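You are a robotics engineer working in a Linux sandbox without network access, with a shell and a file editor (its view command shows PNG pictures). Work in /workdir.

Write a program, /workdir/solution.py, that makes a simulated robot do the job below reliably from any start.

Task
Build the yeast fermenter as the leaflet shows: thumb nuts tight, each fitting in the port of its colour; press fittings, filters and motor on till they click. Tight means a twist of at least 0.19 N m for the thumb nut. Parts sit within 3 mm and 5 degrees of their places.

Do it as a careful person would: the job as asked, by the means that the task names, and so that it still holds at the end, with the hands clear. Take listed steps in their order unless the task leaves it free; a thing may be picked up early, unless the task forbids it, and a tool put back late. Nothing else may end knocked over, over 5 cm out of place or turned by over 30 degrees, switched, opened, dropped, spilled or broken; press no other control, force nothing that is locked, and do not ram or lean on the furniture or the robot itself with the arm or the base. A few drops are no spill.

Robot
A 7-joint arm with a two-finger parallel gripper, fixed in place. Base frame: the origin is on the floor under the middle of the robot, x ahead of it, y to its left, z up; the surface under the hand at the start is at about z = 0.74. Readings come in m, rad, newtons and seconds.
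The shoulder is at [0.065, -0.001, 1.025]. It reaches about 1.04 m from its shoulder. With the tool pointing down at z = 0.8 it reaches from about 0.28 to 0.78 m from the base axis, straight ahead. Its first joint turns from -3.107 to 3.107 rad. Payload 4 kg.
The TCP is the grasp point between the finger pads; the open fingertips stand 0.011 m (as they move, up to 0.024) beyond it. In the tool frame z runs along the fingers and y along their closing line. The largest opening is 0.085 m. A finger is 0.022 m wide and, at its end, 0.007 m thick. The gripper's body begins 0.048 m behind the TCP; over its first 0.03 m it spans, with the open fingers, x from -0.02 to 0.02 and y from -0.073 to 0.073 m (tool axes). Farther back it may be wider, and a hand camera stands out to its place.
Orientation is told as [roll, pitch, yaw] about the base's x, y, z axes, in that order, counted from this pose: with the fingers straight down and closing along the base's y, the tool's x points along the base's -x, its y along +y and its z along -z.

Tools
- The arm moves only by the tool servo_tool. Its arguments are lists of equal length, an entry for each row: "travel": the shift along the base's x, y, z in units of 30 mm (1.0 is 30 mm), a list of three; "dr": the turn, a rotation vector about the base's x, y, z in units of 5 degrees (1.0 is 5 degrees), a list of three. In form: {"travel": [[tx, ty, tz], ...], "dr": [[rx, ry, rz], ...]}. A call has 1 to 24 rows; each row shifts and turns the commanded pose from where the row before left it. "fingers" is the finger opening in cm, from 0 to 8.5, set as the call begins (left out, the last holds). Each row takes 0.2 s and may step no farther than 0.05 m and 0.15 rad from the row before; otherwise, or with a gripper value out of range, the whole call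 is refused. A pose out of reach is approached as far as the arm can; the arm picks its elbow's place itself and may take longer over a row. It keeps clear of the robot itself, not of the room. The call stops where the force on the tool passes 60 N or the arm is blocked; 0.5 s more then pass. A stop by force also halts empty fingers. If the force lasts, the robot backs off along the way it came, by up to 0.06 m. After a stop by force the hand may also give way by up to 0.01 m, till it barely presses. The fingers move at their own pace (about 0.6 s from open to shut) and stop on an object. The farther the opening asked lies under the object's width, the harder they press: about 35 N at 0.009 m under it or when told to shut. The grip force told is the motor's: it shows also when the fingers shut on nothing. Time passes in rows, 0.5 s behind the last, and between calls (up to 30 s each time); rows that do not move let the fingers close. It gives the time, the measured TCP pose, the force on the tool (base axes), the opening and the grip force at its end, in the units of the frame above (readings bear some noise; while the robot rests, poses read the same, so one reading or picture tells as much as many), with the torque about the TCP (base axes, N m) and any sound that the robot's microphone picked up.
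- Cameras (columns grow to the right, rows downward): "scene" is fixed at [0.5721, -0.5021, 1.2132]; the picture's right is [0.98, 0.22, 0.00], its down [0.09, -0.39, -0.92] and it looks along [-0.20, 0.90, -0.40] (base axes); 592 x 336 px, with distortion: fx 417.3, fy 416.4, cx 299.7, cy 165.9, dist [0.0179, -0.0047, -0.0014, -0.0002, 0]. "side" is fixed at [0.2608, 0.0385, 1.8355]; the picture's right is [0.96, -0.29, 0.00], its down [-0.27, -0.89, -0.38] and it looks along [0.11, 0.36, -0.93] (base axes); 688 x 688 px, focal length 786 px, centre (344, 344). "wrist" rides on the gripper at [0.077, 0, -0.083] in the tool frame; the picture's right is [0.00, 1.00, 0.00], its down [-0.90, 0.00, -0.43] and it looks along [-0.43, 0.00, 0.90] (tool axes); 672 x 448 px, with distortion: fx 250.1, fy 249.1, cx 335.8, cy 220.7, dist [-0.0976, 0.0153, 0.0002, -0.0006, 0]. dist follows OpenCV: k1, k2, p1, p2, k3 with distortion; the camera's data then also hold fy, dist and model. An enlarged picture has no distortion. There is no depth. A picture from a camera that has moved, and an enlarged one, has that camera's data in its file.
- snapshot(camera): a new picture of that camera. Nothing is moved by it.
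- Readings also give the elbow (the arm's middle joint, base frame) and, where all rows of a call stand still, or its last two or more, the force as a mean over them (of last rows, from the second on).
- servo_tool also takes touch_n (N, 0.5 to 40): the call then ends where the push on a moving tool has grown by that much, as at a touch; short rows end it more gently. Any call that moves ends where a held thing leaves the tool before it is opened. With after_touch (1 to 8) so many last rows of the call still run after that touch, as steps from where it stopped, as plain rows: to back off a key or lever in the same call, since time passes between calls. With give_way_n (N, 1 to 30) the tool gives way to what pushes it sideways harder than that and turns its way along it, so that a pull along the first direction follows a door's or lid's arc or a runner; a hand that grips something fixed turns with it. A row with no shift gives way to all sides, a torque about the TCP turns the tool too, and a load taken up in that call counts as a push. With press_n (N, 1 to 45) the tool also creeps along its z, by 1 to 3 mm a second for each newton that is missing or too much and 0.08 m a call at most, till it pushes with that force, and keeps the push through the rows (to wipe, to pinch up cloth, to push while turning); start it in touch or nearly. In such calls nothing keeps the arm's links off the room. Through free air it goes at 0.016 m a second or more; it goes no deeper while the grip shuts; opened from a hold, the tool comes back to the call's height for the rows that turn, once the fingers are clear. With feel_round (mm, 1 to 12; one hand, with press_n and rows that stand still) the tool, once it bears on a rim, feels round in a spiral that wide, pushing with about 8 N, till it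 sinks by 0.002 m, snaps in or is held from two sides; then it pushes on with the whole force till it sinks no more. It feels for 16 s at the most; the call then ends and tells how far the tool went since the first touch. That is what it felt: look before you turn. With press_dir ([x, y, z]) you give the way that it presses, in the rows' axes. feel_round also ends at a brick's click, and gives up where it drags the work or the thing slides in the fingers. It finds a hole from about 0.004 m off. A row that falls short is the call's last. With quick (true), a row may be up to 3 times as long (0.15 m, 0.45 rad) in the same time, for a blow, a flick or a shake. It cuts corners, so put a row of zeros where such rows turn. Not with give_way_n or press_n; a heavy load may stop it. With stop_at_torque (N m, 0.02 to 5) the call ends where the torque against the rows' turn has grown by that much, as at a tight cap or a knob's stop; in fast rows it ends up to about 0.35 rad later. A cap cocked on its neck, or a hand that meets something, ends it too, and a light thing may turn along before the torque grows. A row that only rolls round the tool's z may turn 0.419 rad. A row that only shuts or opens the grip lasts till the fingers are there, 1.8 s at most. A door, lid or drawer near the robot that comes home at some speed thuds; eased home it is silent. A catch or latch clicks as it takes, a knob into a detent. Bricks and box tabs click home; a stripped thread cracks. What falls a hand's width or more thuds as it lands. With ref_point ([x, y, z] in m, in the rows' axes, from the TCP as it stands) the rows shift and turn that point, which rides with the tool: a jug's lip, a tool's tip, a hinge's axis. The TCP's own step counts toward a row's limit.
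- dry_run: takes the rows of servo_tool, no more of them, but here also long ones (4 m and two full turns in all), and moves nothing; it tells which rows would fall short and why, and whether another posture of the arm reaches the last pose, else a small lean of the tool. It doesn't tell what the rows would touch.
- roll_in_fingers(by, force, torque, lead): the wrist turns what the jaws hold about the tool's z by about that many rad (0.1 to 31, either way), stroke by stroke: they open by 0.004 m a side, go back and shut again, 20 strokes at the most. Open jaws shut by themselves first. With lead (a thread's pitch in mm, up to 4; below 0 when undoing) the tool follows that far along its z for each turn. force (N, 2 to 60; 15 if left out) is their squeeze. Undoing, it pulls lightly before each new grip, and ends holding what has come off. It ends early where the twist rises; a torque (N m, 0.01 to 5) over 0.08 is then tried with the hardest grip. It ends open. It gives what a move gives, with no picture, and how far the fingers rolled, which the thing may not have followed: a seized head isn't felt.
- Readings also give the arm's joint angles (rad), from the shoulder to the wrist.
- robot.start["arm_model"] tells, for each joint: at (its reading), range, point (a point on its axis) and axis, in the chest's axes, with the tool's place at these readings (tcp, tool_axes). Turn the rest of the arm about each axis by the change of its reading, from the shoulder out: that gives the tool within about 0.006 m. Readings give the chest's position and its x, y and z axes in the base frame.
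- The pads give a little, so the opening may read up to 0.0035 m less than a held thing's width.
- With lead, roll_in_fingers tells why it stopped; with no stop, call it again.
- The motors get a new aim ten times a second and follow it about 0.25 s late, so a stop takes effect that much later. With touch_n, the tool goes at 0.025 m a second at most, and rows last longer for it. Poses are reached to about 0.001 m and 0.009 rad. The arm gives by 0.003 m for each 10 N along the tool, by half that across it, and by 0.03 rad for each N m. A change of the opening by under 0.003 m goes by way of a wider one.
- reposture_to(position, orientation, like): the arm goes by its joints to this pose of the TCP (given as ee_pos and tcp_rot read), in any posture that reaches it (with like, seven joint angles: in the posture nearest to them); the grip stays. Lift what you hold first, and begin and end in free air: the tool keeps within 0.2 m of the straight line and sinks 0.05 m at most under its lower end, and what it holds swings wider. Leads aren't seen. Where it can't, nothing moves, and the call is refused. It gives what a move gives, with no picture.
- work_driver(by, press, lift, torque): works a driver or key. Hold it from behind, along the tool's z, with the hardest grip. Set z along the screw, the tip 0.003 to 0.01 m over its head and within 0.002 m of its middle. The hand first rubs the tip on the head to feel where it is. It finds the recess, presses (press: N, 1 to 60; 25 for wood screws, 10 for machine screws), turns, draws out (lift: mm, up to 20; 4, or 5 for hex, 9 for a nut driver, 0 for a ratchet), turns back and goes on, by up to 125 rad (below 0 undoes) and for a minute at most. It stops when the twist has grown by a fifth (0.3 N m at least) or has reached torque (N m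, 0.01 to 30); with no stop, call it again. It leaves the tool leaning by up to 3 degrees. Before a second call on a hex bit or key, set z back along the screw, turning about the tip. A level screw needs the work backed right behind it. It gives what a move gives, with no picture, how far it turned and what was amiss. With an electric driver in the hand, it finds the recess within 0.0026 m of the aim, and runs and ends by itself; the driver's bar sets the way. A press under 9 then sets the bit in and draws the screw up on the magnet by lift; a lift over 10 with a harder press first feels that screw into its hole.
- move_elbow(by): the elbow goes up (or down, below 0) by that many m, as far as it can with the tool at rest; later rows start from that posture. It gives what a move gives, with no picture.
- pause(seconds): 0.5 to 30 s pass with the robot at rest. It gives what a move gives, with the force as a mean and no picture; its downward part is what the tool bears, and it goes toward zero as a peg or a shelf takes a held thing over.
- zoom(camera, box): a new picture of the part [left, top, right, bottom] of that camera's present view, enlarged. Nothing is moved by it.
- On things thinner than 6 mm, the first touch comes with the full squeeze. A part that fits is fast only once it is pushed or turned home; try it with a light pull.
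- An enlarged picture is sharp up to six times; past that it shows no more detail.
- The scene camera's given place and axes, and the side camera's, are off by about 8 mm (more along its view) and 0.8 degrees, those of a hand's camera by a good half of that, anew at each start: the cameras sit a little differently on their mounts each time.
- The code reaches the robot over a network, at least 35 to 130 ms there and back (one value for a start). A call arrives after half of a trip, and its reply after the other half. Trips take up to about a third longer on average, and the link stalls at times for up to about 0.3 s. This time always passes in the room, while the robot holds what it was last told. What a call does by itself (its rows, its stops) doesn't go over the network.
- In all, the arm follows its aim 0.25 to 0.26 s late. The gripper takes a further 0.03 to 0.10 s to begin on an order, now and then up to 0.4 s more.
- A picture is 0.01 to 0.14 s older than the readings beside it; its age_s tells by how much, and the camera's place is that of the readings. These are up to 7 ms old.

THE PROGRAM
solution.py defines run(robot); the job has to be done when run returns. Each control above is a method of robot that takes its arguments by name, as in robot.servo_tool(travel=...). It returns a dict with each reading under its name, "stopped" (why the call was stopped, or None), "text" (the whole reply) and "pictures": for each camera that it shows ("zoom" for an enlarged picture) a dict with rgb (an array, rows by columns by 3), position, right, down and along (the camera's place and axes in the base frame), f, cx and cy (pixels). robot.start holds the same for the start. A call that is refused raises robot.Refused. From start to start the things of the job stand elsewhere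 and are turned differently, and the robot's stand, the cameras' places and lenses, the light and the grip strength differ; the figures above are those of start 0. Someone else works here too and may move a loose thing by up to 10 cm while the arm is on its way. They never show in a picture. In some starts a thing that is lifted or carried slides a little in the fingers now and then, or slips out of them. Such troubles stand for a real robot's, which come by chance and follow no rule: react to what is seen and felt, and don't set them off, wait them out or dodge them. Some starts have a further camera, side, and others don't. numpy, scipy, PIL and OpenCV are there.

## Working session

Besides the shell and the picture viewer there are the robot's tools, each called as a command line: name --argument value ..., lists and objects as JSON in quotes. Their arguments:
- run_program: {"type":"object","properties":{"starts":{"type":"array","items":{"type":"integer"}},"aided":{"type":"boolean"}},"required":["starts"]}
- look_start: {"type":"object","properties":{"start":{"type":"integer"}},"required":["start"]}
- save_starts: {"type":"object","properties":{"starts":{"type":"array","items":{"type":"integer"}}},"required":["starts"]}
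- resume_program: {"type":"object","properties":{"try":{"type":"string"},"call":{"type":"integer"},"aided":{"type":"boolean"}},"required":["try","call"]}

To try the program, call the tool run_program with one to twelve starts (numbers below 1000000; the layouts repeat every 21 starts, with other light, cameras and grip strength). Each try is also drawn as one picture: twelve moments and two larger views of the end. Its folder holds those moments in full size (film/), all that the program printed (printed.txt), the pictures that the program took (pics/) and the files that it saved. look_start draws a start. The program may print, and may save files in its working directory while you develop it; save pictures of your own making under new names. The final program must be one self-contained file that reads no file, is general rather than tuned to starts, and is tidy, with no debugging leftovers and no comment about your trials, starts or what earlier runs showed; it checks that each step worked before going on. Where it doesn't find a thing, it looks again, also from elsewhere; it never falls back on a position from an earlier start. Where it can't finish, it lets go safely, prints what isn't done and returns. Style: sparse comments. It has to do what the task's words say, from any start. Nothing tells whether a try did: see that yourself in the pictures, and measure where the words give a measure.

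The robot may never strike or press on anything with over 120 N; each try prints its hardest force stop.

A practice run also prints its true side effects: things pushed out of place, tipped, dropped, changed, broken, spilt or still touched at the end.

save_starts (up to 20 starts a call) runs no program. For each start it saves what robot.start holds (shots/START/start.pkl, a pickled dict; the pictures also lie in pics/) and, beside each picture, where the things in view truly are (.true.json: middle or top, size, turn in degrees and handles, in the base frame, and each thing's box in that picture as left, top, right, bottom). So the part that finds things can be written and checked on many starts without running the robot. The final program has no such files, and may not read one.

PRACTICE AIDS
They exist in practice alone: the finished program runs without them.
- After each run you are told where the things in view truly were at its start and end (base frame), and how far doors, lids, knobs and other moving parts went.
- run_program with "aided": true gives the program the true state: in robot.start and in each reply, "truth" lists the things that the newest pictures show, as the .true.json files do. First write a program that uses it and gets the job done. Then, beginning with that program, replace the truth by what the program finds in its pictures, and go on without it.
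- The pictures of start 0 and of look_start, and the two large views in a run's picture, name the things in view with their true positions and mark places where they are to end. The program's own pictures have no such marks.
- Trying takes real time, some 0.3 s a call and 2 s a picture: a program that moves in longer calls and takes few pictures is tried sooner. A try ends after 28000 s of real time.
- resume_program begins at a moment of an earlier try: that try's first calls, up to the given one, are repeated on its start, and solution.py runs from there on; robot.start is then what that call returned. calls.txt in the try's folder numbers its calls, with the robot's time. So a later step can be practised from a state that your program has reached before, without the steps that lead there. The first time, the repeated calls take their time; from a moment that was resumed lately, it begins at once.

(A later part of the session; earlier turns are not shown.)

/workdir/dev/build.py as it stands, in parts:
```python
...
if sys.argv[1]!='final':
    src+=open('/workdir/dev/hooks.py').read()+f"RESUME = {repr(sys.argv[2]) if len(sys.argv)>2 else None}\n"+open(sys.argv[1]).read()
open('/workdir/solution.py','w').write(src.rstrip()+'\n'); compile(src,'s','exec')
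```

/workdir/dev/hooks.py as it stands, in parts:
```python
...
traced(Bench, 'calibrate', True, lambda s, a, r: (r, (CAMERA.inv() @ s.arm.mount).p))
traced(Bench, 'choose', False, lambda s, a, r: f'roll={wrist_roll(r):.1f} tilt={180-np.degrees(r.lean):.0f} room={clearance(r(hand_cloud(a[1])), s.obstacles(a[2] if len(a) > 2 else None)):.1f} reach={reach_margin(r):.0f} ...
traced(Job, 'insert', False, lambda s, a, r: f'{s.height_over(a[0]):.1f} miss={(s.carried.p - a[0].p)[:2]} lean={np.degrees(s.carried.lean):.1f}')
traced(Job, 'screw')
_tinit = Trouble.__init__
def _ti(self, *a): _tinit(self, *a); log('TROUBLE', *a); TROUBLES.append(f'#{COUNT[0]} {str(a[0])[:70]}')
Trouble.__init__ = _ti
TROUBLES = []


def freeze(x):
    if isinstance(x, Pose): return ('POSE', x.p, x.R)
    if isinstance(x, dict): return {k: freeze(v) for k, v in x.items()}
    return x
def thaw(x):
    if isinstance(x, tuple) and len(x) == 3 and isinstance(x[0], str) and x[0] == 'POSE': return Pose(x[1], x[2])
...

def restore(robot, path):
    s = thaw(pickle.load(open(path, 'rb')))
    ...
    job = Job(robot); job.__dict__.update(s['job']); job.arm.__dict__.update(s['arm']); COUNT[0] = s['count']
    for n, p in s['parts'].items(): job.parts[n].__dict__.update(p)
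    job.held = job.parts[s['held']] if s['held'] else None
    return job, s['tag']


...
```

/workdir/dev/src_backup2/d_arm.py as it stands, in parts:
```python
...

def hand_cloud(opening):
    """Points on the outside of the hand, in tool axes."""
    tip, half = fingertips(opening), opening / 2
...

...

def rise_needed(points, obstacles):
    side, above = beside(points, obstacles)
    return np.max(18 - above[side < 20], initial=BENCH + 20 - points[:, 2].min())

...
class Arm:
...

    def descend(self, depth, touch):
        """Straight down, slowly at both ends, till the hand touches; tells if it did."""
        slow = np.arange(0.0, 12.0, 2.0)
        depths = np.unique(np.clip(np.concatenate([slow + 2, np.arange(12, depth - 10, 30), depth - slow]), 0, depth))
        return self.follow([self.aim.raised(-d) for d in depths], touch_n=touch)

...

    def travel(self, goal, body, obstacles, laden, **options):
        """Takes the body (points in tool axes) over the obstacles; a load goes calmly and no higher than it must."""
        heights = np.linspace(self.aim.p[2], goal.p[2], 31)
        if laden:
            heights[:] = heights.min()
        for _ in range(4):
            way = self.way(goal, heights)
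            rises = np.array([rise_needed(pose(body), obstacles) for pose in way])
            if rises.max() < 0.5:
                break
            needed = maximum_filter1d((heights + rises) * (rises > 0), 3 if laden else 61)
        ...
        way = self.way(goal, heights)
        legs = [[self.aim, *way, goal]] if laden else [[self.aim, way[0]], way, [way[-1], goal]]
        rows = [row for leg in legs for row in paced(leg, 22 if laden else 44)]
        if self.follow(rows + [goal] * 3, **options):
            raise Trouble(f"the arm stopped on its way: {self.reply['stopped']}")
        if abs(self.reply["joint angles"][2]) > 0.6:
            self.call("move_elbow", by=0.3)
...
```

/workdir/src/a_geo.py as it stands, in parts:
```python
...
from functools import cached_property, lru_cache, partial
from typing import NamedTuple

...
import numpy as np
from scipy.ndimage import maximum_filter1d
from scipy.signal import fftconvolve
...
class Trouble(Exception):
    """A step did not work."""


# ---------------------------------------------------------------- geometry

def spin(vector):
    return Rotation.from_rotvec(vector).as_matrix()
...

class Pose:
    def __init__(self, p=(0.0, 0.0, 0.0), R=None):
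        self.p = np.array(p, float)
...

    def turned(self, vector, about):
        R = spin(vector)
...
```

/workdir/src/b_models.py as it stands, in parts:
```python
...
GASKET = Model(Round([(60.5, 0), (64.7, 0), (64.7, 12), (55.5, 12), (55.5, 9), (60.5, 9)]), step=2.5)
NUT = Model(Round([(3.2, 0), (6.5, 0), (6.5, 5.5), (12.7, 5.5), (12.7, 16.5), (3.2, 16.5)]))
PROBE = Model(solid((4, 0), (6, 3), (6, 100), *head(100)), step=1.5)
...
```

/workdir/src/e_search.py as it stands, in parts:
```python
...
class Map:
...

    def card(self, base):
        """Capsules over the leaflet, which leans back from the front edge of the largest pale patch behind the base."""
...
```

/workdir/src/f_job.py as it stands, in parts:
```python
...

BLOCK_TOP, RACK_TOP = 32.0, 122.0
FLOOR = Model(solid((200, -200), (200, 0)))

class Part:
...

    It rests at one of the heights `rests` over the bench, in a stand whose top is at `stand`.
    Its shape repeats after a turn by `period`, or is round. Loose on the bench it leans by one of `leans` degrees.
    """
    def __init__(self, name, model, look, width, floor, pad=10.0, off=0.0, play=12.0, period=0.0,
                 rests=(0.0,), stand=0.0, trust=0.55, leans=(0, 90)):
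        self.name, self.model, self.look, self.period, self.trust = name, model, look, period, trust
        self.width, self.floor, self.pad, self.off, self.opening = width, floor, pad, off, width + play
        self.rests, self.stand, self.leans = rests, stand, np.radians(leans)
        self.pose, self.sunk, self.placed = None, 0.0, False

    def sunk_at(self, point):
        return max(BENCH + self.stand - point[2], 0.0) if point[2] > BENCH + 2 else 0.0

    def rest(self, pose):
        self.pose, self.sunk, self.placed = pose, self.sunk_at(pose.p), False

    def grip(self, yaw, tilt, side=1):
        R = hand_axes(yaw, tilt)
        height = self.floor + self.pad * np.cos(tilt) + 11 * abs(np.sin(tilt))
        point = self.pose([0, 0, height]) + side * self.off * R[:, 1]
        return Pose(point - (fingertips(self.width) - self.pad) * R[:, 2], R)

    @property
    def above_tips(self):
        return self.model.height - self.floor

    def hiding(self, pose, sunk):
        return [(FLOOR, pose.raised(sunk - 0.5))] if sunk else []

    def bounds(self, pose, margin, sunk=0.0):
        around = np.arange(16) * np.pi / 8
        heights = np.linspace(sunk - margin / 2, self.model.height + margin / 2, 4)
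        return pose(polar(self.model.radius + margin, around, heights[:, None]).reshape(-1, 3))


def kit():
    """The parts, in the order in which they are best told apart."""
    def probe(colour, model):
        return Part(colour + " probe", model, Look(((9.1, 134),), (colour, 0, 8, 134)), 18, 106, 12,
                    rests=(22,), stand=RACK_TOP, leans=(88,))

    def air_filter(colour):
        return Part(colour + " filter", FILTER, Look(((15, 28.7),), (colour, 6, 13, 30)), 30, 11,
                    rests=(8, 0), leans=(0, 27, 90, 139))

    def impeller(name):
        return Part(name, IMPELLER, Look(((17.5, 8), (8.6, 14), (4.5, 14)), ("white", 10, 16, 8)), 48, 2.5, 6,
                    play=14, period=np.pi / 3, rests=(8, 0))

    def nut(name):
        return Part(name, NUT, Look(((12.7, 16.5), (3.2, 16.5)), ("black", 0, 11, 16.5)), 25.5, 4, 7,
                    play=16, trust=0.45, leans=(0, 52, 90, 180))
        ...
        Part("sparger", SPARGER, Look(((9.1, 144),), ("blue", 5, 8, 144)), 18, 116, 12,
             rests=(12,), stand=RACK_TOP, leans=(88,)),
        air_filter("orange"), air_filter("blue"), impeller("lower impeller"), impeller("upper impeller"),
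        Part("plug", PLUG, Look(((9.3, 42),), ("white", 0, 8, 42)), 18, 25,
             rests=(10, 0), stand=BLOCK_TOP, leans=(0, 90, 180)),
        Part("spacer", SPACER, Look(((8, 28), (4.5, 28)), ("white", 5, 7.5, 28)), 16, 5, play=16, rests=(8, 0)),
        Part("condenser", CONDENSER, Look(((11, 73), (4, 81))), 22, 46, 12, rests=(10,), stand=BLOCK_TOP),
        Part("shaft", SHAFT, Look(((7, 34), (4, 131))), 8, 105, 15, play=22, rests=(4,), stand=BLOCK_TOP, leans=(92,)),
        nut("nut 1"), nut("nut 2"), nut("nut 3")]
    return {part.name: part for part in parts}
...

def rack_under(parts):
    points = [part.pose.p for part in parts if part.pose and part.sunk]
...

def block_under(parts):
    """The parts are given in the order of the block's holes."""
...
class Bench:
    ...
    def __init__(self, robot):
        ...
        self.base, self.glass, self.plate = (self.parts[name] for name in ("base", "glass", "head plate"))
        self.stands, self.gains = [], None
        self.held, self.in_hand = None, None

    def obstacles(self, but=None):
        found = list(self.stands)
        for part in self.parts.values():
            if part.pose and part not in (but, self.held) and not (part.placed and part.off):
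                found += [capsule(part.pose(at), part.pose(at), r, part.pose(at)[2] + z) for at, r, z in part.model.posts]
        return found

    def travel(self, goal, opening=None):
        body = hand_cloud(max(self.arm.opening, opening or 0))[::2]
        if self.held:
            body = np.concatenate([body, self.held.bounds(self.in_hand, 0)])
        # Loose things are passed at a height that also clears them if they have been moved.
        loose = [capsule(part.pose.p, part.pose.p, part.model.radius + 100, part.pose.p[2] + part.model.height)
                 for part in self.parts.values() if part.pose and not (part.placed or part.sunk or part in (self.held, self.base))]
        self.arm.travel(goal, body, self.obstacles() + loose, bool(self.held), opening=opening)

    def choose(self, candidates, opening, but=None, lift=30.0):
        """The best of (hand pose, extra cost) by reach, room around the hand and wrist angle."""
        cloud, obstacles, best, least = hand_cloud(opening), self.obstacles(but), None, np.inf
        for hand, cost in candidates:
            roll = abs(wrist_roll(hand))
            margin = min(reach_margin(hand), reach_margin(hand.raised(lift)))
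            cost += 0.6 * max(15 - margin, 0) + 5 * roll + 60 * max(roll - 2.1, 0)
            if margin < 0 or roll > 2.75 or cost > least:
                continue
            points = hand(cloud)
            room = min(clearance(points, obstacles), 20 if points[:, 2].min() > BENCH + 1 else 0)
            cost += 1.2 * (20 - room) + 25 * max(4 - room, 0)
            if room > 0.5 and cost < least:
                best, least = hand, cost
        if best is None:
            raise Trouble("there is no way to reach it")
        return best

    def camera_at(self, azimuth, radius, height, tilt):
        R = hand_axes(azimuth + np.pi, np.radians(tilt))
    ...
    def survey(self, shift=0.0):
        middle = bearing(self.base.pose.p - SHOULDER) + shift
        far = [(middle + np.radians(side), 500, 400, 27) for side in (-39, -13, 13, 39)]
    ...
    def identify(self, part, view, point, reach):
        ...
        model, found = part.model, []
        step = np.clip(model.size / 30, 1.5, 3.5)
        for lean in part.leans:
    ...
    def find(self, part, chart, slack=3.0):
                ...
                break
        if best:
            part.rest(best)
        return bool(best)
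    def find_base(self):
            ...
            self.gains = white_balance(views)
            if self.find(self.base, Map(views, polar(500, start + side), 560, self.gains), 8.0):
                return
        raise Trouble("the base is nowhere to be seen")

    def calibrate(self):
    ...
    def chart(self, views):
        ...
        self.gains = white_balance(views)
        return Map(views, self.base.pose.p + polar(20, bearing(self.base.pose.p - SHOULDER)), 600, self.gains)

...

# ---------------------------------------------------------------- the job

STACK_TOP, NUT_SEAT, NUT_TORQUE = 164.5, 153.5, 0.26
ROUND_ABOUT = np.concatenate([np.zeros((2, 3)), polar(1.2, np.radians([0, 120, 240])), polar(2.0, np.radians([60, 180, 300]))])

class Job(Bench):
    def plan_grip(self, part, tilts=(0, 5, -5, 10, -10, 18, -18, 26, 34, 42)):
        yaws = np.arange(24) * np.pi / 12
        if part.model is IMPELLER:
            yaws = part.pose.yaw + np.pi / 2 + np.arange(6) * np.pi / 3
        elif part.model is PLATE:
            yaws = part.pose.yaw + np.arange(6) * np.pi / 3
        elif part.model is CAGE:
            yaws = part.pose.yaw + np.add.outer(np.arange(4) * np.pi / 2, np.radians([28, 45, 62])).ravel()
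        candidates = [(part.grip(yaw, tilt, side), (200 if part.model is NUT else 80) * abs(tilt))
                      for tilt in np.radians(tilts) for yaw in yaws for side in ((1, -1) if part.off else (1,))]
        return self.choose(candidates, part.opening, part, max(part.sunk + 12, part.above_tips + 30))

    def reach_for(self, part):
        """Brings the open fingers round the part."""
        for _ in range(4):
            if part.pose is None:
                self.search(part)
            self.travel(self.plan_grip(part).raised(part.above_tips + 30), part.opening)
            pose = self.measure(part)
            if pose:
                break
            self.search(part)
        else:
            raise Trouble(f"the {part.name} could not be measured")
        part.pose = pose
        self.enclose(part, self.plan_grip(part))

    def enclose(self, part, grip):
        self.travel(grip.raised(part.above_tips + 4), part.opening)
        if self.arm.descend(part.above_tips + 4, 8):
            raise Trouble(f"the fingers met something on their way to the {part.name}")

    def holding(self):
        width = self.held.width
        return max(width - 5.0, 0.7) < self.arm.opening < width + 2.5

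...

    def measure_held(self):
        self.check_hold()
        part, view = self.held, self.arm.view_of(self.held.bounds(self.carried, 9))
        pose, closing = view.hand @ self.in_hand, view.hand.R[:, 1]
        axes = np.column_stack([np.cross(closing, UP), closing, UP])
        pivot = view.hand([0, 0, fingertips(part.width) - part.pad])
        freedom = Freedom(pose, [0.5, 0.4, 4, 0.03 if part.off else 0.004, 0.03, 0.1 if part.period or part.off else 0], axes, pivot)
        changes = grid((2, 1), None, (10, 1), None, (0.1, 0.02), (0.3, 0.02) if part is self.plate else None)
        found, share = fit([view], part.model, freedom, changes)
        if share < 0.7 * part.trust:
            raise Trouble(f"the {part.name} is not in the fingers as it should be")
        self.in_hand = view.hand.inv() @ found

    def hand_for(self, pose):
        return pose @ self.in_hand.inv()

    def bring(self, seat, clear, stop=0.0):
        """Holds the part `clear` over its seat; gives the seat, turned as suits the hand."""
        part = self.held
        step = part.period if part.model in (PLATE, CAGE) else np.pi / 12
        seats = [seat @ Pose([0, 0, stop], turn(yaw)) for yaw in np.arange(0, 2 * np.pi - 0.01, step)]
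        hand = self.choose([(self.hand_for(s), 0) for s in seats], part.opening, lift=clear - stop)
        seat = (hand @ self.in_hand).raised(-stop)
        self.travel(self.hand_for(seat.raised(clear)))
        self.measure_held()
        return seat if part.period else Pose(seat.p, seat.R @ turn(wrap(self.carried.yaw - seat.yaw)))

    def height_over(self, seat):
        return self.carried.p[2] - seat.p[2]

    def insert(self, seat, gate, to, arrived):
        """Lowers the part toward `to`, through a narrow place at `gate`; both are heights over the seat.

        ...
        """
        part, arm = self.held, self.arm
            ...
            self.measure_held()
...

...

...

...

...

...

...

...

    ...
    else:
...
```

```bash
cd /workdir; cp -r src dev/src_backup3; cat > dev/t2.py <<'E'
exec(open('/workdir/dev/ed.py').read())
edit('src/a_geo.py',
'''    def turned(self, vector, about):''','''    def backed(self, by):
        return self.shifted(-by * self.R[:, 2])

    def turned(self, vector, about):''',
'''    """A step did not work."""
''','''    """A step did not work."""


class BadGrip(Trouble):
    """The part has to be gripped anew."""
''',
'''class Pose:
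''','''def axes_round(y, z):
    """Axes with this y, and z as near to the given one as can be."""
    x = unit(np.cross(y, z))
    return np.column_stack([x, y, np.cross(x, y)])


class Pose:
''')
edit('src/b_models.py','(6.5, 5.5), (12.7, 5.5), (12.7, 16.5), (3.2, 16.5)','(6.5, 5.8), (13, 5.8), (13, 16.5), (3.2, 16.5)')
edit('src/d_arm.py',
'''def hand_cloud(opening):
    """Points on the outside of the hand, in tool axes."""''','''@lru_cache(maxsize=4)
def hand_cloud(opening):
    """Points on the outside of the hand, in tool axes."""''',
'''def rise_needed(points, obstacles):
    side, above = beside(points, obstacles)
    return np.max(18 - above[side < 20], initial=BENCH + 20 - points[:, 2].min())''',
'''def rise_needed(points, obstacles, margin):
    side, above = beside(points, obstacles)
    return margin - np.min(above[side < 20], initial=points[:, 2].min() - BENCH)''',
'rise_needed(pose(body), obstacles) for','rise_needed(pose(body), obstacles, 12 if laden else 18) for',
'''    def descend(self, depth, touch):
        """Straight down, slowly at both ends, till the hand touches; tells if it did."""''',
'''    def descend(self, depth, touch, way=-UP):
        """Straight on, slowly at both ends, till the hand touches; tells if it did."""''',
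'[self.aim.raised(-d) for d in depths]','[self.aim.shifted(d * way) for d in depths]')
edit('src/e_search.py',
'''    def card(self, base):''','''    def clearings(self, radius):
        """Places well within reach where the bench is bare that far round."""
        room = cv2.distanceTransform(self.bare, cv2.DIST_L2, 5) * self.CELL
        out = np.linalg.norm((self.points - SHOULDER)[..., :2], axis=-1)
        return self.peaks(room * (abs(cv2.resize(out, room.shape) - 470) < 150), radius, 60, 14)

    def card(self, base):''')

s=open('src/f_job.py').read()
def between(a,b,new):
    global s
    i=s.index(a); j=s.index(b,i); s=s[:i]+new+s[j:]
def rep(a,b):
    global s
    assert s.count(a)==1,(s.count(a),a); s=s.replace(a,b)
rep('BLOCK_TOP, RACK_TOP = 32.0, 122.0','TRAY_TOP, BLOCK_TOP, RACK_TOP = 8.0, 32.0, 122.0')
between('        self.pose, self.sunk, self.placed = None','    def hiding(self','''        self.pose, self.sunk, self.placed = None, 0.0, False

    def sunk_at(self, point):
        return max(BENCH + self.stand - point[2], 0.0) if point[2] > BENCH + 2 else 0.0

    def rest(self, pose, sunk=0.0, placed=False):
        self.pose, self.sunk, self.placed = pose, sunk, placed

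    def evened(self, pose):
        """The measured pose, rid of what is only noise."""
        model, R = self.model, pose.R
        if not self.period:
            R = turn(bearing(R[:, 2])) @ spin([0, pose.lean, 0])
        if pose.lean < 0.03 + 0.8 / model.radius:
            R = turn(pose.yaw)
        lowest = model.lowest(pose)
        return model.resting(np.array([*pose(model.middle)[:2], lowest if lowest > BENCH + 3 else BENCH]), R)

    def grip(self, yaw, slant, side, higher):
        """A pose of the hand round the part, with yaw and slant in the part's own axes."""
        R, tips = hand_axes(yaw, slant), fingertips(self.width)
        height = self.floor + higher + self.pad * abs(np.cos(slant)) + 11 * abs(np.sin(slant))
        hand = self.pose @ Pose(height * UP + side * self.off * R[:, 1] - (tips - self.pad) * R[:, 2], R)
        lowest = hand([0, 0, tips])[2] - abs(hand.R[2, :2]) @ [11, self.width / 2 + 7]
        return hand.raised(max(self.model.lowest(self.pose) + 1.5 - lowest, 0))

    def grips(self):
        """Poses of the hand, each with a cost that grows with its tilt and its slant against the part."""
        yaws = np.arange(24) * np.pi / 12
        if self.model in (IMPELLER, PLATE):
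            yaws = (self.model is IMPELLER) * np.pi / 2 + np.arange(6) * np.pi / 3
        elif self.model is CAGE:
            yaws = np.add.outer(np.arange(4) * np.pi / 2, np.radians([28, 45, 62])).ravel()
        slants = np.radians([0, 5, 10, 18, 26, 34, 42, 50, 60, 75, 90, 105, 120, 135, 150, 165, 180])
        slants = slants[(abs(slants - self.pose.lean) < STEEPEST) & ((slants < 1) | (not self.off))]
        ways = product(yaws, np.union1d(slants, -slants), (1, -1) if self.off else (1,), (0, 8) if self.model is PLUG else (0,))
        for yaw, slant, side, higher in ways:
            hand = self.grip(yaw, slant, side, higher)
            tilt, askew = np.pi - hand.lean, abs(hand.R[2, 1])
            if tilt < STEEPEST and askew < (0.5 if self.period or self.off else 0.15):
                yield hand, 60 * abs(slant) + 20 * tilt + 150 * askew + 3 * higher + 100 * (abs(slant) > SLANT)

    def depth_in(self, hand):
        """How far the part stands back between the fingers."""
        return fingertips(self.width) - hand.inv()(self.bounds(self.pose, 0))[:, 2].min()

    def capsules(self):
        ends = [(self.pose(at), self.pose(at + z * UP), r) for at, r, z in self.model.posts]
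        return [capsule(a, b, r, max(a[2], b[2]) + r * np.sin(self.pose.lean)) for a, b, r in ends]

''')
rep('FLOOR = Model(','STEEPEST, SLANT = np.radians([61, 47])\nFLOOR = Model(')
rep('Look(((12.7, 16.5), (3.2','Look(((13, 16.5), (3.2')
rep('rests=(8, 0), leans=(0, 27','rests=(TRAY_TOP, 0), leans=(0, 27')
rep('period=np.pi / 3, rests=(8, 0))','period=np.pi / 3, rests=(TRAY_TOP, 0))')
rep('play=16, rests=(8, 0)),','play=16, rests=(TRAY_TOP, 0)),')
rep('22, 46, 12, rests=(10,), stand=BLOCK_TOP),','22, 46, 12,\n             rests=(10,), stand=BLOCK_TOP, leans=(90,)),')
rep('8, 105, 15, play=22, rests=(4,), stand','8, 105, 15, play=22,\n             rests=(4,), stand')
between('def rack_under','def block_under','''def row_under(points, beyond, radius, top):
    if len(points) < 2:
        return []
    a, b = max(product(points, points), key=lambda ends: gap(*ends))
    return [capsule(a - beyond * unit(b - a), b + beyond * unit(b - a), radius, BENCH + top)]


def rack_under(parts):
    points = [part.pose.p for part in parts if part.pose and part.sunk]
    return row_under(points, 22, 18, RACK_TOP) + row_under(points, -15, 46, 6)


def tray_under(parts):
    points = [part.pose.p for part in parts if part.pose and part.pose.p[2] > BENCH + 4]
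    return row_under(points, 0, 34, TRAY_TOP - 1) + [capsule(point, point, 3.5, BENCH + 22) for point in points]


''')
between('        self.stands, self.gains = [], None','    def camera_at','''        self.stands, self.gains = [], None
        self.middle, self.first_map, self.last_map = None, None, None
        self.held, self.in_hand = None, None

    def obstacles(self, but=None):
        parts = [part for part in self.parts.values() if part.pose and part not in (but, self.held)]
        return self.stands + [piece for part in parts if not (part.placed and part.off) for piece in part.capsules()]

    def travel(self, goal, opening=None):
        body, obstacles = hand_cloud(max(self.arm.opening, opening or 0))[::2], self.obstacles()
        if self.held:
            body = np.concatenate([body, self.held.bounds(self.in_hand, 0)])
        else:
            # The empty hand passes loose things at a height that also clears them if they have been moved.
            loose = [part for part in self.parts.values() if part.pose and not (part.placed or part.sunk or part is self.base)]
            obstacles += [(*piece[:4], piece[4] + 100, piece[5]) for part in loose for piece in part.capsules()]
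        self.arm.travel(goal, body, obstacles, bool(self.held), opening=opening)

    def choose(self, candidates, opening, but=None, lift=30.0):
        """The best of (hand pose, extra cost), or None."""
        obstacles, best, least = self.obstacles(but), None, np.inf
        for hand, cost in sorted(candidates, key=lambda candidate: candidate[1]):
            if cost < least and (total := cost + strain(hand, opening, obstacles, lift)) < least:
                best, least = hand, total
        return best

    def look_round(self, points, back, rolls=(-1.3, 0.0, 1.3)):
        """Views of the points from several sides, with the hand at least that far back from their middle."""
        middle, views = points.mean(0), []
        for roll in rolls:
            hands = [(Pose(middle, hand_axes(bearing(middle - SHOULDER) + np.pi, tilt) @ turn(-roll)).backed(back + more),
                      60 * abs(tilt) + 0.3 * more) for tilt in (-0.3, 0, 0.3, 0.6, 0.8) for more in (0, 50, 100, 160)]
            if hand := self.choose(hands, 85, lift=0):
                self.travel(hand, 85)
                views.append(self.arm.view_of(points))
        return views

''')
rep('middle = bearing(self.base.pose.p - SHOULDER) + shift','middle = bearing(self.middle - SHOULDER) + shift')
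rep('''        step = np.clip(model.size / 30, 1.5, 3.5)''','''        step = np.clip(max(model.size / 30, reach / 18), 1.5, 4)''')
rep('''        if best:
            part.rest(best)''','''        if best:
            part.rest(best, part.sunk_at(best.p))''')
rep('''self.gains), 8.0):
                return
        raise Trouble("the base''','''self.gains), 8.0):
                self.middle = self.base.pose.p + polar(20, bearing(self.base.pose.p - SHOULDER))
                return
        raise Trouble("the base''')
between('        return Map(views, self.base.pose.p + polar(20','# ---------------------------------------------------------------- the job','''        self.last_map = Map(views, self.middle, 600, self.gains)
        self.first_map = self.first_map or self.last_map
        return self.last_map

    def take_stock(self):
        self.find_base()
        for shift in (0.0, 0.2, -0.2):
            views = self.survey(shift)
            if self.find(self.plate, self.chart(views), 8.0) and self.calibrate():
                break
        else:
            raise Trouble("the head plate could not be measured")
        self.chart(self.first_map.views)
        for shift in (0.2, -0.2, None):
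            chart = self.chart(views)
            for part in self.parts.values():
                if part.pose is None or part is self.base:
                    self.find(part, chart)
            if all(part.pose for part in self.parts.values()) or shift is None:
                break
            views = self.survey(shift)
        for stand, names in ((rack_under, ("red probe", "green probe", "yellow probe", "sparger")),
                             (tray_under, ("lower impeller", "upper impeller", "spacer", "orange filter", "blue filter")),
                             (block_under, ("shaft", "condenser", "plug"))):
            self.stands += stand([self.parts[name] for name in names])
        self.measure_base()
        self.stands += chart.card(self.base.pose)

    def measure_base(self):
        base = self.base
        views = self.look_round(base.bounds(base.pose, 6), 135)
        changes = grid((4, 1), (4, 1), None, None, None, (0.06, 0.03))
        turns = [Freedom(base.pose @ Pose(R=turn(yaw)), [3, 3, 0.3, 0, 0, 0.05]) for yaw in np.radians([0, 115, -115, 130, -130])]
        pose, share = max((fit(views, BASE, freedom, changes, tries=1) for freedom in turns), key=lambda found: found[1])
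        if share < base.trust:
            raise Trouble("the base could not be measured")
        base.pose = Pose([*pose.p[:2], BENCH], pose.R)

    def measure(self, part, reach, rise=0.0, all_round=False):
        """The pose of a part that is within reach of where it is thought to be, or None."""
        bounds = part.bounds(part.pose, max(reach, rise) + 3, part.sunk)
        views = self.look_round(bounds, 110) if all_round else [self.arm.view_of(bounds)]
        spread, hiding = [reach, reach, rise, 0, 0, 0.2 if part.period else 0], part.hiding(part.pose, part.sunk)
        changes = grid((reach, 1), (reach, 1), (rise, 1), None, None, (0.06, 0.03) if part.period else None)
        pose, share = fit(views, part.model, Freedom(part.pose, spread), changes, hiding=hiding)
        if views and part.model.lines:
            pose, share = fit(views, part.model, Freedom(self.facing(part, views, pose), spread), hiding=hiding)
        return pose if share and self.merit(part, views, pose, share) > 0.9 else None

    def is_other(self, part, pose):
        """Tells if a like part is known to be at the pose."""
        middle = pose(part.model.middle)
        return any(np.linalg.norm(other.pose(other.model.middle) - middle) < 10
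                   for other in self.parts.values() if other.pose and other is not part and other.model is part.model)

    def inspect(self, part, point, reach):
        """Looks for the part near the point from three sides; tells if it is there."""
        model, extent = part.model, reach + part.model.size / 2
        ring = point + polar(extent, np.arange(16) * np.pi / 8)
        views, best, most = self.look_round(np.concatenate([ring, ring + 1.5 * model.radius * UP]), 70 + extent), None, 1.0
        changes = grid(None, (42, 3), None, (0.3, 0.05), None, (0.3, 0.05))
        for view in views:
            for _, pose in self.identify(part, view, point, reach):
                middle = pose(model.middle)
                axes = axes_round(unit(middle - view.camera.p), view.camera.R[:, 0])
                pose, share = fit(views, model, Freedom(pose, [3, 10, 3, 0.1, 0.1, 0.1], axes, middle), changes, 1.2, tries=2)
                merit = self.merit(part, views, pose, share)
                if merit > most and model.lowest(pose) > BENCH - 5 and not self.is_other(part, pose):
                    best, most = pose, merit
        if best:
            part.rest(part.evened(best))
        return bool(best)

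    def places(self, part, chart, last):
        """Where the part may have come to rest, as (point, reach), the likeliest first."""
        on_vessel = [(self.base.pose.p + height * UP, 70) for height in ((150, 25) if self.glass.placed else (25,))]
        doubtful, reach = [], 0.3 * part.model.size + 14
        for point in sorted(chart.newcomers(self.first_map, part.model), key=lambda point: gap(point, last)):
            views = best_views(chart.views, part.bounds(Pose(point), 10), 2)
            found = [entry for view in views for entry in self.identify(part, view, point, reach) if not self.is_other(part, entry[1])]
            merit, pose = max(found, key=lambda entry: entry[0], default=(0, Pose(point)))
            place = np.array([*pose(part.model.middle)[:2], BENCH]), reach
            if merit > 1:
                yield place
            else:
                doubtful.append((merit, place))
        yield from on_vessel
        yield from (place for _, place in sorted(doubtful, key=lambda entry: -entry[0])[:5])

    def search(self, part, last):
        """Finds a part that was last known to be at a point, however it has come to rest."""
        for shift in (0.0, 0.2):
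            part.rest(None)
            chart = self.chart(self.survey(shift))
            if self.find(part, chart):
                if self.measure(part, 4, all_round=True) if part.sunk else self.inspect(part, part.pose.p, 12):
                    return
                part.rest(None)
            if any(self.inspect(part, *place) for place in self.places(part, chart, last)):
                return
        raise Trouble(f"the {part.name} is nowhere to be seen")


''')
between('class Job(Bench):','    def holding(self):','''class Job(Bench):
    def __init__(self, robot):
        super().__init__(robot)
        self.seat, self.lost_at = None, None

    def plan_grip(self, part):
        grip = self.choose(part.grips(), part.opening, part, max(part.sunk + 12, 55))
        if grip is None:
            raise Trouble(f"there is no way to reach the {part.name}")
        return grip

    def reach_for(self, part):
        """Brings the open fingers round the part."""
        for _ in range(3):
            if part.pose is None:
                self.search(part, self.middle if self.lost_at is None else self.lost_at)
            grip = self.plan_grip(part)
            self.travel(grip.backed(part.depth_in(grip) + 30), part.opening)
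            if pose := self.measure(part, 9):
                part.pose = pose
                return self.enclose(part, self.plan_grip(part))
            self.lost_at, part.pose = part.pose.p, None
        raise Trouble(f"the {part.name} could not be measured")

    def enclose(self, part, grip):
        depth = part.depth_in(grip) + 4
        self.travel(grip.backed(depth), part.opening)
        if self.arm.descend(depth, 8, grip.R[:, 2]):
            raise Trouble(f"the fingers met something on their way to the {part.name}")

''')
rep('''        width = self.held.width
        return max(width - 5.0, 0.7) < self.arm.opening < width + 2.5''','''        width = self.held.width
        return max(width - 5.0, 0.7) < self.arm.opening < width + (5 if self.held.off else 2.5)''')
between('    def measure_held(self):','    def height_over','''    def measure_held(self):
        self.check_hold()
        part = self.held
        for margin, changes in ((9, grid((2, 1), None, (10, 1), None, (0.1, 0.02), (0.3, 0.02) if part is self.plate else None)),
                                (35, grid((14, 1), None, (24, 1), None, (0.5, 0.025), None))):
            view = self.arm.view_of(part.bounds(self.carried, margin))
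            spread = [0.5, 0.4, 4, 0.03 if part.off else 0.004, 0.03, 0.1 if part.period or part.off else 0]
            pivot = view.hand([0, 0, fingertips(part.width) - part.pad])
            freedom = Freedom(view.hand @ self.in_hand, np.multiply(spread, margin / 9), axes_round(view.hand.R[:, 1], UP), pivot)
            found, share = fit([view], part.model, freedom, changes)
            if share > 0.7 * part.trust:
                self.in_hand = view.hand.inv() @ found
                return
        raise BadGrip(f"the {part.name} is not in the fingers as it should be")

    def hand_for(self, pose):
        return pose @ self.in_hand.inv()

    def bring(self, seat, clear, stop=0.0):
        """Holds the part `clear` over its seat; gives the seat, turned as suits the hand."""
        part = self.held
        yaws = np.arange(0, 2 * np.pi - 0.01, part.period if part.model in (PLATE, CAGE) else np.pi / 12)
        for _ in range(3):
            hands = [(self.hand_for(seat @ Pose(stop * UP, turn(yaw))), 0) for yaw in yaws]
            hand = self.choose(hands, part.opening, lift=clear - stop)
            if hand is None or self.in_hand.lean < np.pi - SLANT:
                break
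            self.seat = (hand @ self.in_hand).raised(-stop)
            self.travel(self.hand_for(self.seat.raised(clear)))
            self.measure_held()
            if self.carried.lean < 0.12:
                return self.seat if part.period else Pose(seat.p, seat.R @ turn(wrap(self.carried.yaw - seat.yaw)))
        raise BadGrip(f"the {part.name} cannot be set in its place with this grip")

''')
rep('''        raise Trouble(f"the {part.name} does not go down")''','''        raise BadGrip(f"the {part.name} does not go down")''')
between('    def let_go(self','    def stack(self','''    def let_go(self, pose, sunk=0.0, placed=True):
        part, self.held = self.held, None
        self.arm.fingers(part.opening)
        part.rest(pose, sunk, placed)
        self.arm.line(self.arm.aim.backed(part.depth_in(self.arm.aim) + 30), step=25, rest=3)

    def check_seated(self, part):
        for all_round in (False, True):
            pose = self.measure(part, 2.0 if all_round else 0.2, 8.0, all_round)
            if pose and pose.p[2] - part.pose.p[2] < (3.0 if all_round else 4.0):
                return
        self.lost_at, part.pose, part.placed = part.pose.p, pose, False
        raise Trouble(f"the {part.name} is not in its place")

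    def resting_poses(self, part):
        """Poses on free spots of the bench for the held part, each with a cost: best upright, else lying to hand."""
        model, obstacles = part.model, self.obstacles()
        tilts = np.arange(-SLANT, STEEPEST, 0.01)
        leans = np.array([Pose(R=hand_axes(0, tilt) @ self.in_hand.R).lean for tilt in tilts])
        for spot, lean in product(self.last_map.clearings(model.size / 2 + 12), {*part.leans, part.pose.lean}):
            for way in np.flatnonzero((abs(leans - lean) < 0.02 + 0.1 * lean) & (abs(leans - lean) < minimum_filter1d(abs(leans - lean), 9) + 1e-9)):
                for yaw in np.arange(12) * np.pi / 6:
                    pose, cost = model.resting(spot, hand_axes(yaw, tilts[way]) @ self.in_hand.R), 100 * lean
                    if lean > 0.3:
                        next_grip = Pose(pose(part.floor * UP) + 25 * UP, hand_axes(bearing(pose.R[:, 2]), 0.9))
                        cost += min(strain(next_grip, part.opening, obstacles, 55), 300)
                    if clearance(part.bounds(pose, 0), obstacles) > 10:
                        yield pose, cost

    def set_down(self):
        """Puts the held part on a free spot, or back into its stand."""
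        part, arm = self.held, self.arm
        poses = [(part.pose @ Pose(R=turn(yaw)), 0) for yaw in np.arange(12) * np.pi / 6] if part.sunk else self.resting_poses(part)
        hand = self.choose([(self.hand_for(pose), cost) for pose, cost in poses], part.opening, lift=part.sunk + 20)
        if hand is None:
            raise Trouble(f"there is no place to put the {part.name} down")
        pose = hand @ self.in_hand
        self.travel(hand.raised(part.sunk + 20))
        if part.sunk:
            self.measure_held()
            self.insert(pose, part.sunk, -4, lambda: self.height_over(pose) < 5)
        else:
            arm.descend(30, 3)
        self.let_go(pose, part.sunk, placed=False)

''')
rep('self.enclose(part, self.plan_grip(part, (0,)))','''upright = [(hand, cost) for hand, cost in part.grips() if hand.lean > np.pi - 0.01]
        self.enclose(part, self.choose(upright, part.opening, part) or self.plan_grip(part))''')
between('    def recover(self, part):','    def fitting(self','''    def recover(self, part, trouble):
        """Draws back after a step that failed; tells if the part has dropped into its place."""
        arm = self.arm
        if self.held and self.holding():
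            arm.line(arm.aim.raised(40), step=20)
            if isinstance(trouble, BadGrip):
                self.set_down()
            return False
        if self.held:
            self.held, self.lost_at, part.pose = None, self.carried.p, None
        arm.follow([arm.aim] * 4, part.opening)
        arm.line(arm.aim.backed(50), step=20)
        if part.pose is None and self.seat and gap(self.lost_at, self.seat.p) < 20:
            part.rest(self.seat, part.depth, True)
            self.check_seated(part)
            return True
        return False

    def install(self, name, step, *where):
        part, self.seat = self.parts[name], None
        for attempts_left in range(7, -1, -1):
            try:
                if self.held is not part:
                    self.pick(part)
                return step(part, *where)
            except Trouble as trouble:
                if not attempts_left:
                    raise
                with suppress(Trouble):
                    if self.recover(part, trouble) and (step != self.press_on or "snap" in self.arm.heard):
                        return

    def withdraw(self):
        """Leaves whatever is held at rest, and takes the hand away."""
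        arm = self.arm
        with suppress(Trouble):
            if self.held and self.holding():
                self.set_down()
        with suppress(Trouble):
            if self.held and self.holding():
                arm.descend(arm.hand.p[2] - BENCH, 3)
            arm.fingers(self.held.opening if self.held else arm.opening)
            self.held = None
            arm.line(arm.aim.raised(70), step=20, rest=2)

    def measure_plate(self):
        plate = self.plate
        views = self.look_round(plate.bounds(plate.pose, 6), 85, (-0.9, 0.9))
        nuts = [(part.model, part.pose) for part in self.parts.values() if part.model is NUT]
        pose, share = fit(views, PLATE, Freedom(plate.pose, [1, 1, 1, 0.01, 0.01, 0.02]), hiding=nuts)
        if share > plate.trust:
            plate.pose = pose

''')
rep('''        print("The fermenter is built.")
''','''        print("The fermenter is built.")
    job.withdraw()
''')
open('src/f_job.py','w').write(s)
edit('src/d_arm.py','''def rise_needed(''','''def strain(hand, opening, obstacles, lift):
    """What speaks against a pose of the hand: its reach, the wrist's angle, and the room round it and its way in."""
    roll, margin = abs(wrist_roll(hand)), min(reach_margin(hand), reach_margin(hand.raised(lift)))
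    if margin < 0 or roll > 2.75:
        return np.inf
    points = hand(np.concatenate([hand_cloud(opening), hand_cloud(opening)[::3] - 45 * UP]))
    room = min(clearance(points, obstacles), 20)
    if room < 0.5 or points[:, 2].min() < BENCH + 0.5:
        return np.inf
    return 0.6 * max(15 - margin, 0) + 5 * roll + 60 * max(roll - 2.1, 0) + 1.2 * (20 - room) + 25 * max(4 - room, 0)


def rise_needed(''')
edit('src/a_geo.py','from typing import','from itertools import product\nfrom typing import','import maximum_filter1d','import maximum_filter1d, minimum_filter1d')
E
python3 dev/t2.py && python3 dev/build.py final; grep -n "above_tips\|part.depth\b" src/*.py
```

```text
src/f_job.py:651:            part.rest(self.seat, part.depth, True)
```

```bash
cd /workdir; cat > dev/t2.py <<'E'
exec(open('/workdir/dev/ed.py').read())
s=open('src/f_job.py').read()
def between(a,b,new):
    global s
    i=s.index(a); j=s.index(b,i); s=s[:i]+new+s[j:]
def rep(a,b,n=1):
    global s
    assert s.count(a)==n,(s.count(a),a); s=s.replace(a,b)
rep("trust=0.55, leans=(0, 90)):","trust=0.55, leans=(0, 90), stem=0.0):")
rep("self.rests, self.stand, self.leans = rests, stand, np.radians(leans)","self.rests, self.stand, self.leans, self.stem = rests, stand, np.radians(leans), stem")
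rep("    It rests at one of the heights `rests` over the bench, in a stand whose top is at `stand`.\n","    It rests at one of the heights `rests` over the bench, in a stand whose top is at `stand`; `stem` goes into a port.\n")
rep("rests=(22,), stand=RACK_TOP, leans=(88,))","rests=(22,), stand=RACK_TOP, leans=(88,), stem=100)")
rep("rests=(12,), stand=RACK_TOP, leans=(88,))","rests=(12,), stand=RACK_TOP, leans=(88,), stem=110)")
rep("leans=(0, 90, 180)),","leans=(0, 90, 180), stem=22),")
rep("stand=BLOCK_TOP, leans=(90,)),","stand=BLOCK_TOP, leans=(90,), stem=22),")
rep("part.rest(self.seat, part.depth, True)","part.rest(self.seat, part.stem, True)")
rep("""            if hand := self.choose(hands, 85, lift=0):
                self.travel(hand, 85)""","""            if hand := self.choose(hands, round(self.arm.opening), lift=0):
                self.travel(hand)""")
rep("backed(part.depth_in(self.arm.aim) + 30)","backed(max(part.depth_in(self.arm.aim), 10) + 30)")
between("    def resting_poses","    def stack(self",'''    def resting_poses(self, part):
        """Poses on free spots for the held part, each with a cost: best upright, else lying so that it is easy to grip."""
        model, obstacles = part.model, self.obstacles()
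        axis = FINGERS_DOWN @ self.in_hand.R[:, 2]
        for spot, lean, side in product(self.last_map.clearings(model.size / 2 + 12), {*part.leans, part.pose.lean}, (1, -1)):
            tilt = wrap(side * lean - np.arctan2(axis[0], axis[2]))
            for yaw in np.arange(12 * (-SLANT < tilt < STEEPEST + 0.1)) * np.pi / 6:
                pose, cost = model.resting(spot, hand_axes(yaw, tilt) @ self.in_hand.R), 100 * lean
                if lean > 0.3:
                    next_grip = Pose(pose(part.floor * UP) + 25 * UP, hand_axes(bearing(pose.R[:, 2]), 0.9))
                    cost += min(strain(next_grip, part.opening, obstacles, 55), 300)
                short = np.clip(BENCH + 2.5 - self.hand_for(pose)(hand_cloud(part.width))[:, 2].min(), 0, 8)
                if clearance(part.bounds(pose, 0), obstacles) > 10:
                    yield pose.raised(short), cost + 4 * short

    def set_down(self):
        """Puts the held part on a free spot, or back where it was."""
        part = self.held
        poses = [(part.pose.turned(yaw * UP, part.pose(part.model.middle)), 600)
                 for yaw in np.arange(12 if part.sunk else 1) * np.pi / 6]
        poses += [] if part.sunk else self.resting_poses(part)
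        hand = self.choose([(self.hand_for(pose), cost) for pose, cost in poses], part.opening, lift=part.sunk + 20)
        if hand is None:
            raise Trouble(f"there is no place to put the {part.name} down")
        pose = hand @ self.in_hand
        self.travel(hand.raised(part.sunk + 20))
        if part.sunk:
            self.measure_held()
            self.insert(pose, part.sunk, -4, lambda: self.height_over(pose) < 5)
        else:
            self.arm.descend(21, 3)
        self.let_go(part.evened(pose), part.sunk, placed=False)

''')
rep("STACK_TOP, NUT_SEAT, NUT_TORQUE = 164.5, 153.5, 0.26","STACK_TOP, NUT_START, NUT_SEAT, NUT_TORQUE = 164.5, 159.0, 153.5, 0.26")
rep("""Pose(stud + NUT_SEAT * UP), 22)
        self.insert(seat, 8, 0, self.resists_pull)
        self.let_go(seat.raised(5.5))""","""Pose(stud + NUT_START * UP), 16.5)
        self.insert(seat, 2.5, NUT_SEAT - NUT_START, self.resists_pull)
        self.let_go(seat)""")
rep("def press_on(self, part, seat, gate, sunk):","def press_on(self, part, seat, gate):")
rep("self.let_go(seat, sunk)","self.let_go(seat, part.stem)")
between("    def fitting(self","    def filter_on",'''    def fitting(self, name, colour):
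        stem = self.parts[name].stem
        self.install(name, self.press_on, self.plate.pose @ Pose(PORTS[colour] - stem * UP), stem)

''')
rep("* UP), 10, 0)","* UP), 10)")
rep("Pose(15.2 * UP), 14, 0)","Pose(15.2 * UP), 14)")
between('        for name, colour, stem in ((','        for name, fitting in','''        for name, colour in (("yellow probe", "yellow"), ("green probe", "green"), ("red probe", "red"),
                             ("plug", "white"), ("condenser", "orange"), ("sparger", "blue")):
            yield name, partial(self.fitting, name, colour)
''')
rep("pose.lean < 0.1 else","x",0)
open('src/f_job.py','w').write(s)
edit('src/a_geo.py','import maximum_filter1d, minimum_filter1d','import maximum_filter1d')
edit('src/d_arm.py','''        legs = [[self.aim, *way, goal]] if laden else [[self.aim, way[0]], way, [way[-1], goal]]
        rows = [row for leg in legs for row in paced(leg, 22 if laden else 44)]
        if self.follow(rows + [goal] * 3, **options):
            raise Trouble(f"the arm stopped on its way: {self.reply['stopped']}")
''','''        if laden:
            up, on = [], paced([self.aim, *way, goal], 22)
        else:
            up, on = paced([self.aim, way[0]], 44), paced(way, 44) + paced([way[-1], goal], 44)
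        if (up and self.follow(up)) or self.follow(on + [goal] * 3, opening):
            raise Trouble(f"the arm stopped on its way: {self.reply['stopped']}")
''','def travel(self, goal, body, obstacles, laden, **options):','def travel(self, goal, body, obstacles, laden, opening):')
edit('src/f_job.py','bool(self.held), opening=opening)','bool(self.held), opening)')
edit('dev/hooks.py',"lambda s, a, r: f'roll={wrist_roll(r):.1f} tilt","lambda s, a, r: r and f'roll={wrist_roll(r):.1f} tilt",
"traced(Job, 'screw')","""traced(Job, 'screw')
def pstr(p): return p and f'{p.p} lean={np.degrees(p.lean):.0f} az={np.degrees(bearing(p.R[:, 2])):.0f}'
traced(Bench, 'identify', True, lambda s, a, r: [round(float(m), 2) for m, _ in r] + [a[2][:2].round()])
def _shown(s, a, r):
    if r: cv2.imwrite(f'insp_{COUNT[0]:03d}.jpg', np.hstack([overlay(v, a[0].model, a[0].pose) for v in LAST[0]]))
    return f'{a[1]} {r} {pstr(a[0].pose)} ' + (f'merit={s.merit(a[0], LAST[0], a[0].pose, refine(LAST[0], a[0].model, Freedom(a[0].pose, np.zeros(6)), np.zeros(6))[1]):.2f} ' + true_off(a[0].model, a[0].pose, COUNT[0]) if r else '')
traced(Bench, 'inspect', True, _shown)
LAST = [None]
traced(Bench, 'look_round', False, lambda s, a, r: LAST.__setitem__(0, r) or len(r))
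traced(Job, 'pick', False, lambda s, a, r: f'slant={180 - np.degrees(s.in_hand.lean):.0f} tilt={180 - np.degrees(s.arm.hand.lean):.0f}')
traced(Job, 'set_down')
traced(Job, 'recover')""",
"""    if isinstance(x, dict): return {k: freeze(v) for k, v in x.items()}
""","""    if isinstance(x, Map): return ('MAP', [(getattr(v, 'folder', os.getcwd()), v.call) for v in x.views], x.gains)
    if isinstance(x, dict): return {k: freeze(v) for k, v in x.items()}
""",
"""    for n, p in s['parts'].items(): job.parts[n].__dict__.update(p)
""","""    for n, p in s['parts'].items(): job.parts[n].__dict__.update(p)
    for k in ('first_map', 'last_map'):
        if m := s['job'].get(k): setattr(job, k, Map(load_views(os.path.dirname(path), [c for _, c in m[1]], job.arm.mount), job.middle, 600, m[2]))
""",
"def restore(robot, path):","""def load_views(folder, calls, mount):
    out = []
    with open(folder + '/views.pkl', 'rb') as f:
        while len(out) < len(calls):
            c, pic, p, R, op, *_ = pickle.load(f)
            if c in calls:
                n, COUNT[0] = COUNT[0], c
                out.append(View(dict(pic, rgb=cv2.imdecode(pic['rgb'], 1)), Pose(p, R), mount, op)); COUNT[0] = n
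    return out


def restore(robot, path):""")
E
python3 dev/t2.py && cat > dev/t3.py <<'E'
exec(open('/workdir/dev/drops.py').read())
TN=dict(shaft='shaft',impeller='impeller',spacer='spacer',nut='nut',probe='probe',sparger='sparger',condenser='condenser',cage='cage',gasket='gasket')
s=int(sys.argv[1])
b,first,after,tr=scene(s)
b.middle=b.base.pose.p+polar(20,bearing(b.base.pose.p-SHOULDER)); b.first_map=None
b.chart(first); ch=b.chart(after)
print('clearings',[(len(b.first_map.clearings(r)),len(ch.clearings(r))) for r in (28,50,80,90)])
drops=[l for l in open(f'runs/019_start{s}/log.txt') if l.startswith('DROP')]
import re
for l in drops:
    name=re.match(r'DROP (.*) h=',l).group(1); part=b.parts[name]; part.pose=None
    at=np.array([float(x) for x in re.search(r'\[(.*?)\]',l).group(1).split()])
    key=next((k for k in TN if k in name),None)
    ts=[np.array(t['centre'])*1000 for t in tr if key and key in t['name']]
    t0=time.time(); out=[]
    for p,r in b.places(part,ch,at):
        d=min([gap(t,p) for t in ts],default=-1); out.append(f'{d:.0f}@{time.time()-t0:.0f}s'+('' if key else str(p[:2].round())))
        if 0<=d<r or len(out)>(6 if key else 1): break
    print(name,out,flush=True)
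E
(timeout 570 python3 dev/t3.py 2 > /tmp/o2 2>&1 &  timeout 570 python3 dev/t3.py 4 > /tmp/o4 2>&1; wait); cat /tmp/o2 /tmp/o4
```

```text
clearings [(14, 14), (7, 10), (1, 2), (0, 1)]
shaft ['30@7s']
lower impeller ['0@7s']
spacer ['53@3s', '53@6s', '1@19s']
nut 1 ['1@6s']
nut 2 ['93@4s', '110@8s', '90@13s', '178@19s', '1@25s']
nut 3 ['90@9s', '93@14s', '110@19s', '178@28s', '178@38s', '1@43s']
plug ['-1@6s[502. 306.]', '-1@14s[503. 304.]']
condenser ['0@8s']
orange filter ['-1@19s[531. 224.]', '-1@45s[531. 224.]']
clearings [(14, 14), (11, 9), (0, 2), (0, 1)]
shaft ['131@5s', '142@8s', '5@11s']
lower impeller ['1@7s']
spacer ['195@4s', '268@26s', '54@29s', '164@39s', '164@45s', '309@50s', '1@55s']
nut 1 ['1@6s']
nut 2 ['1@6s']
nut 3 ['1@6s']
plug ['-1@17s[482. 187.]', '-1@22s[654. 222.]']
condenser ['10@6s']
orange filter ['-1@103s[663.  70.]', '-1@159s[662.  73.]']
blue filter ['-1@17s[513.  77.]', '-1@35s[513.  79.]']
red probe ['2@5s']
sparger ['2@18s']
motor ['-1@5s[742. 283.]', '-1@21s[622. 154.]']
gasket ['1@1s']
```

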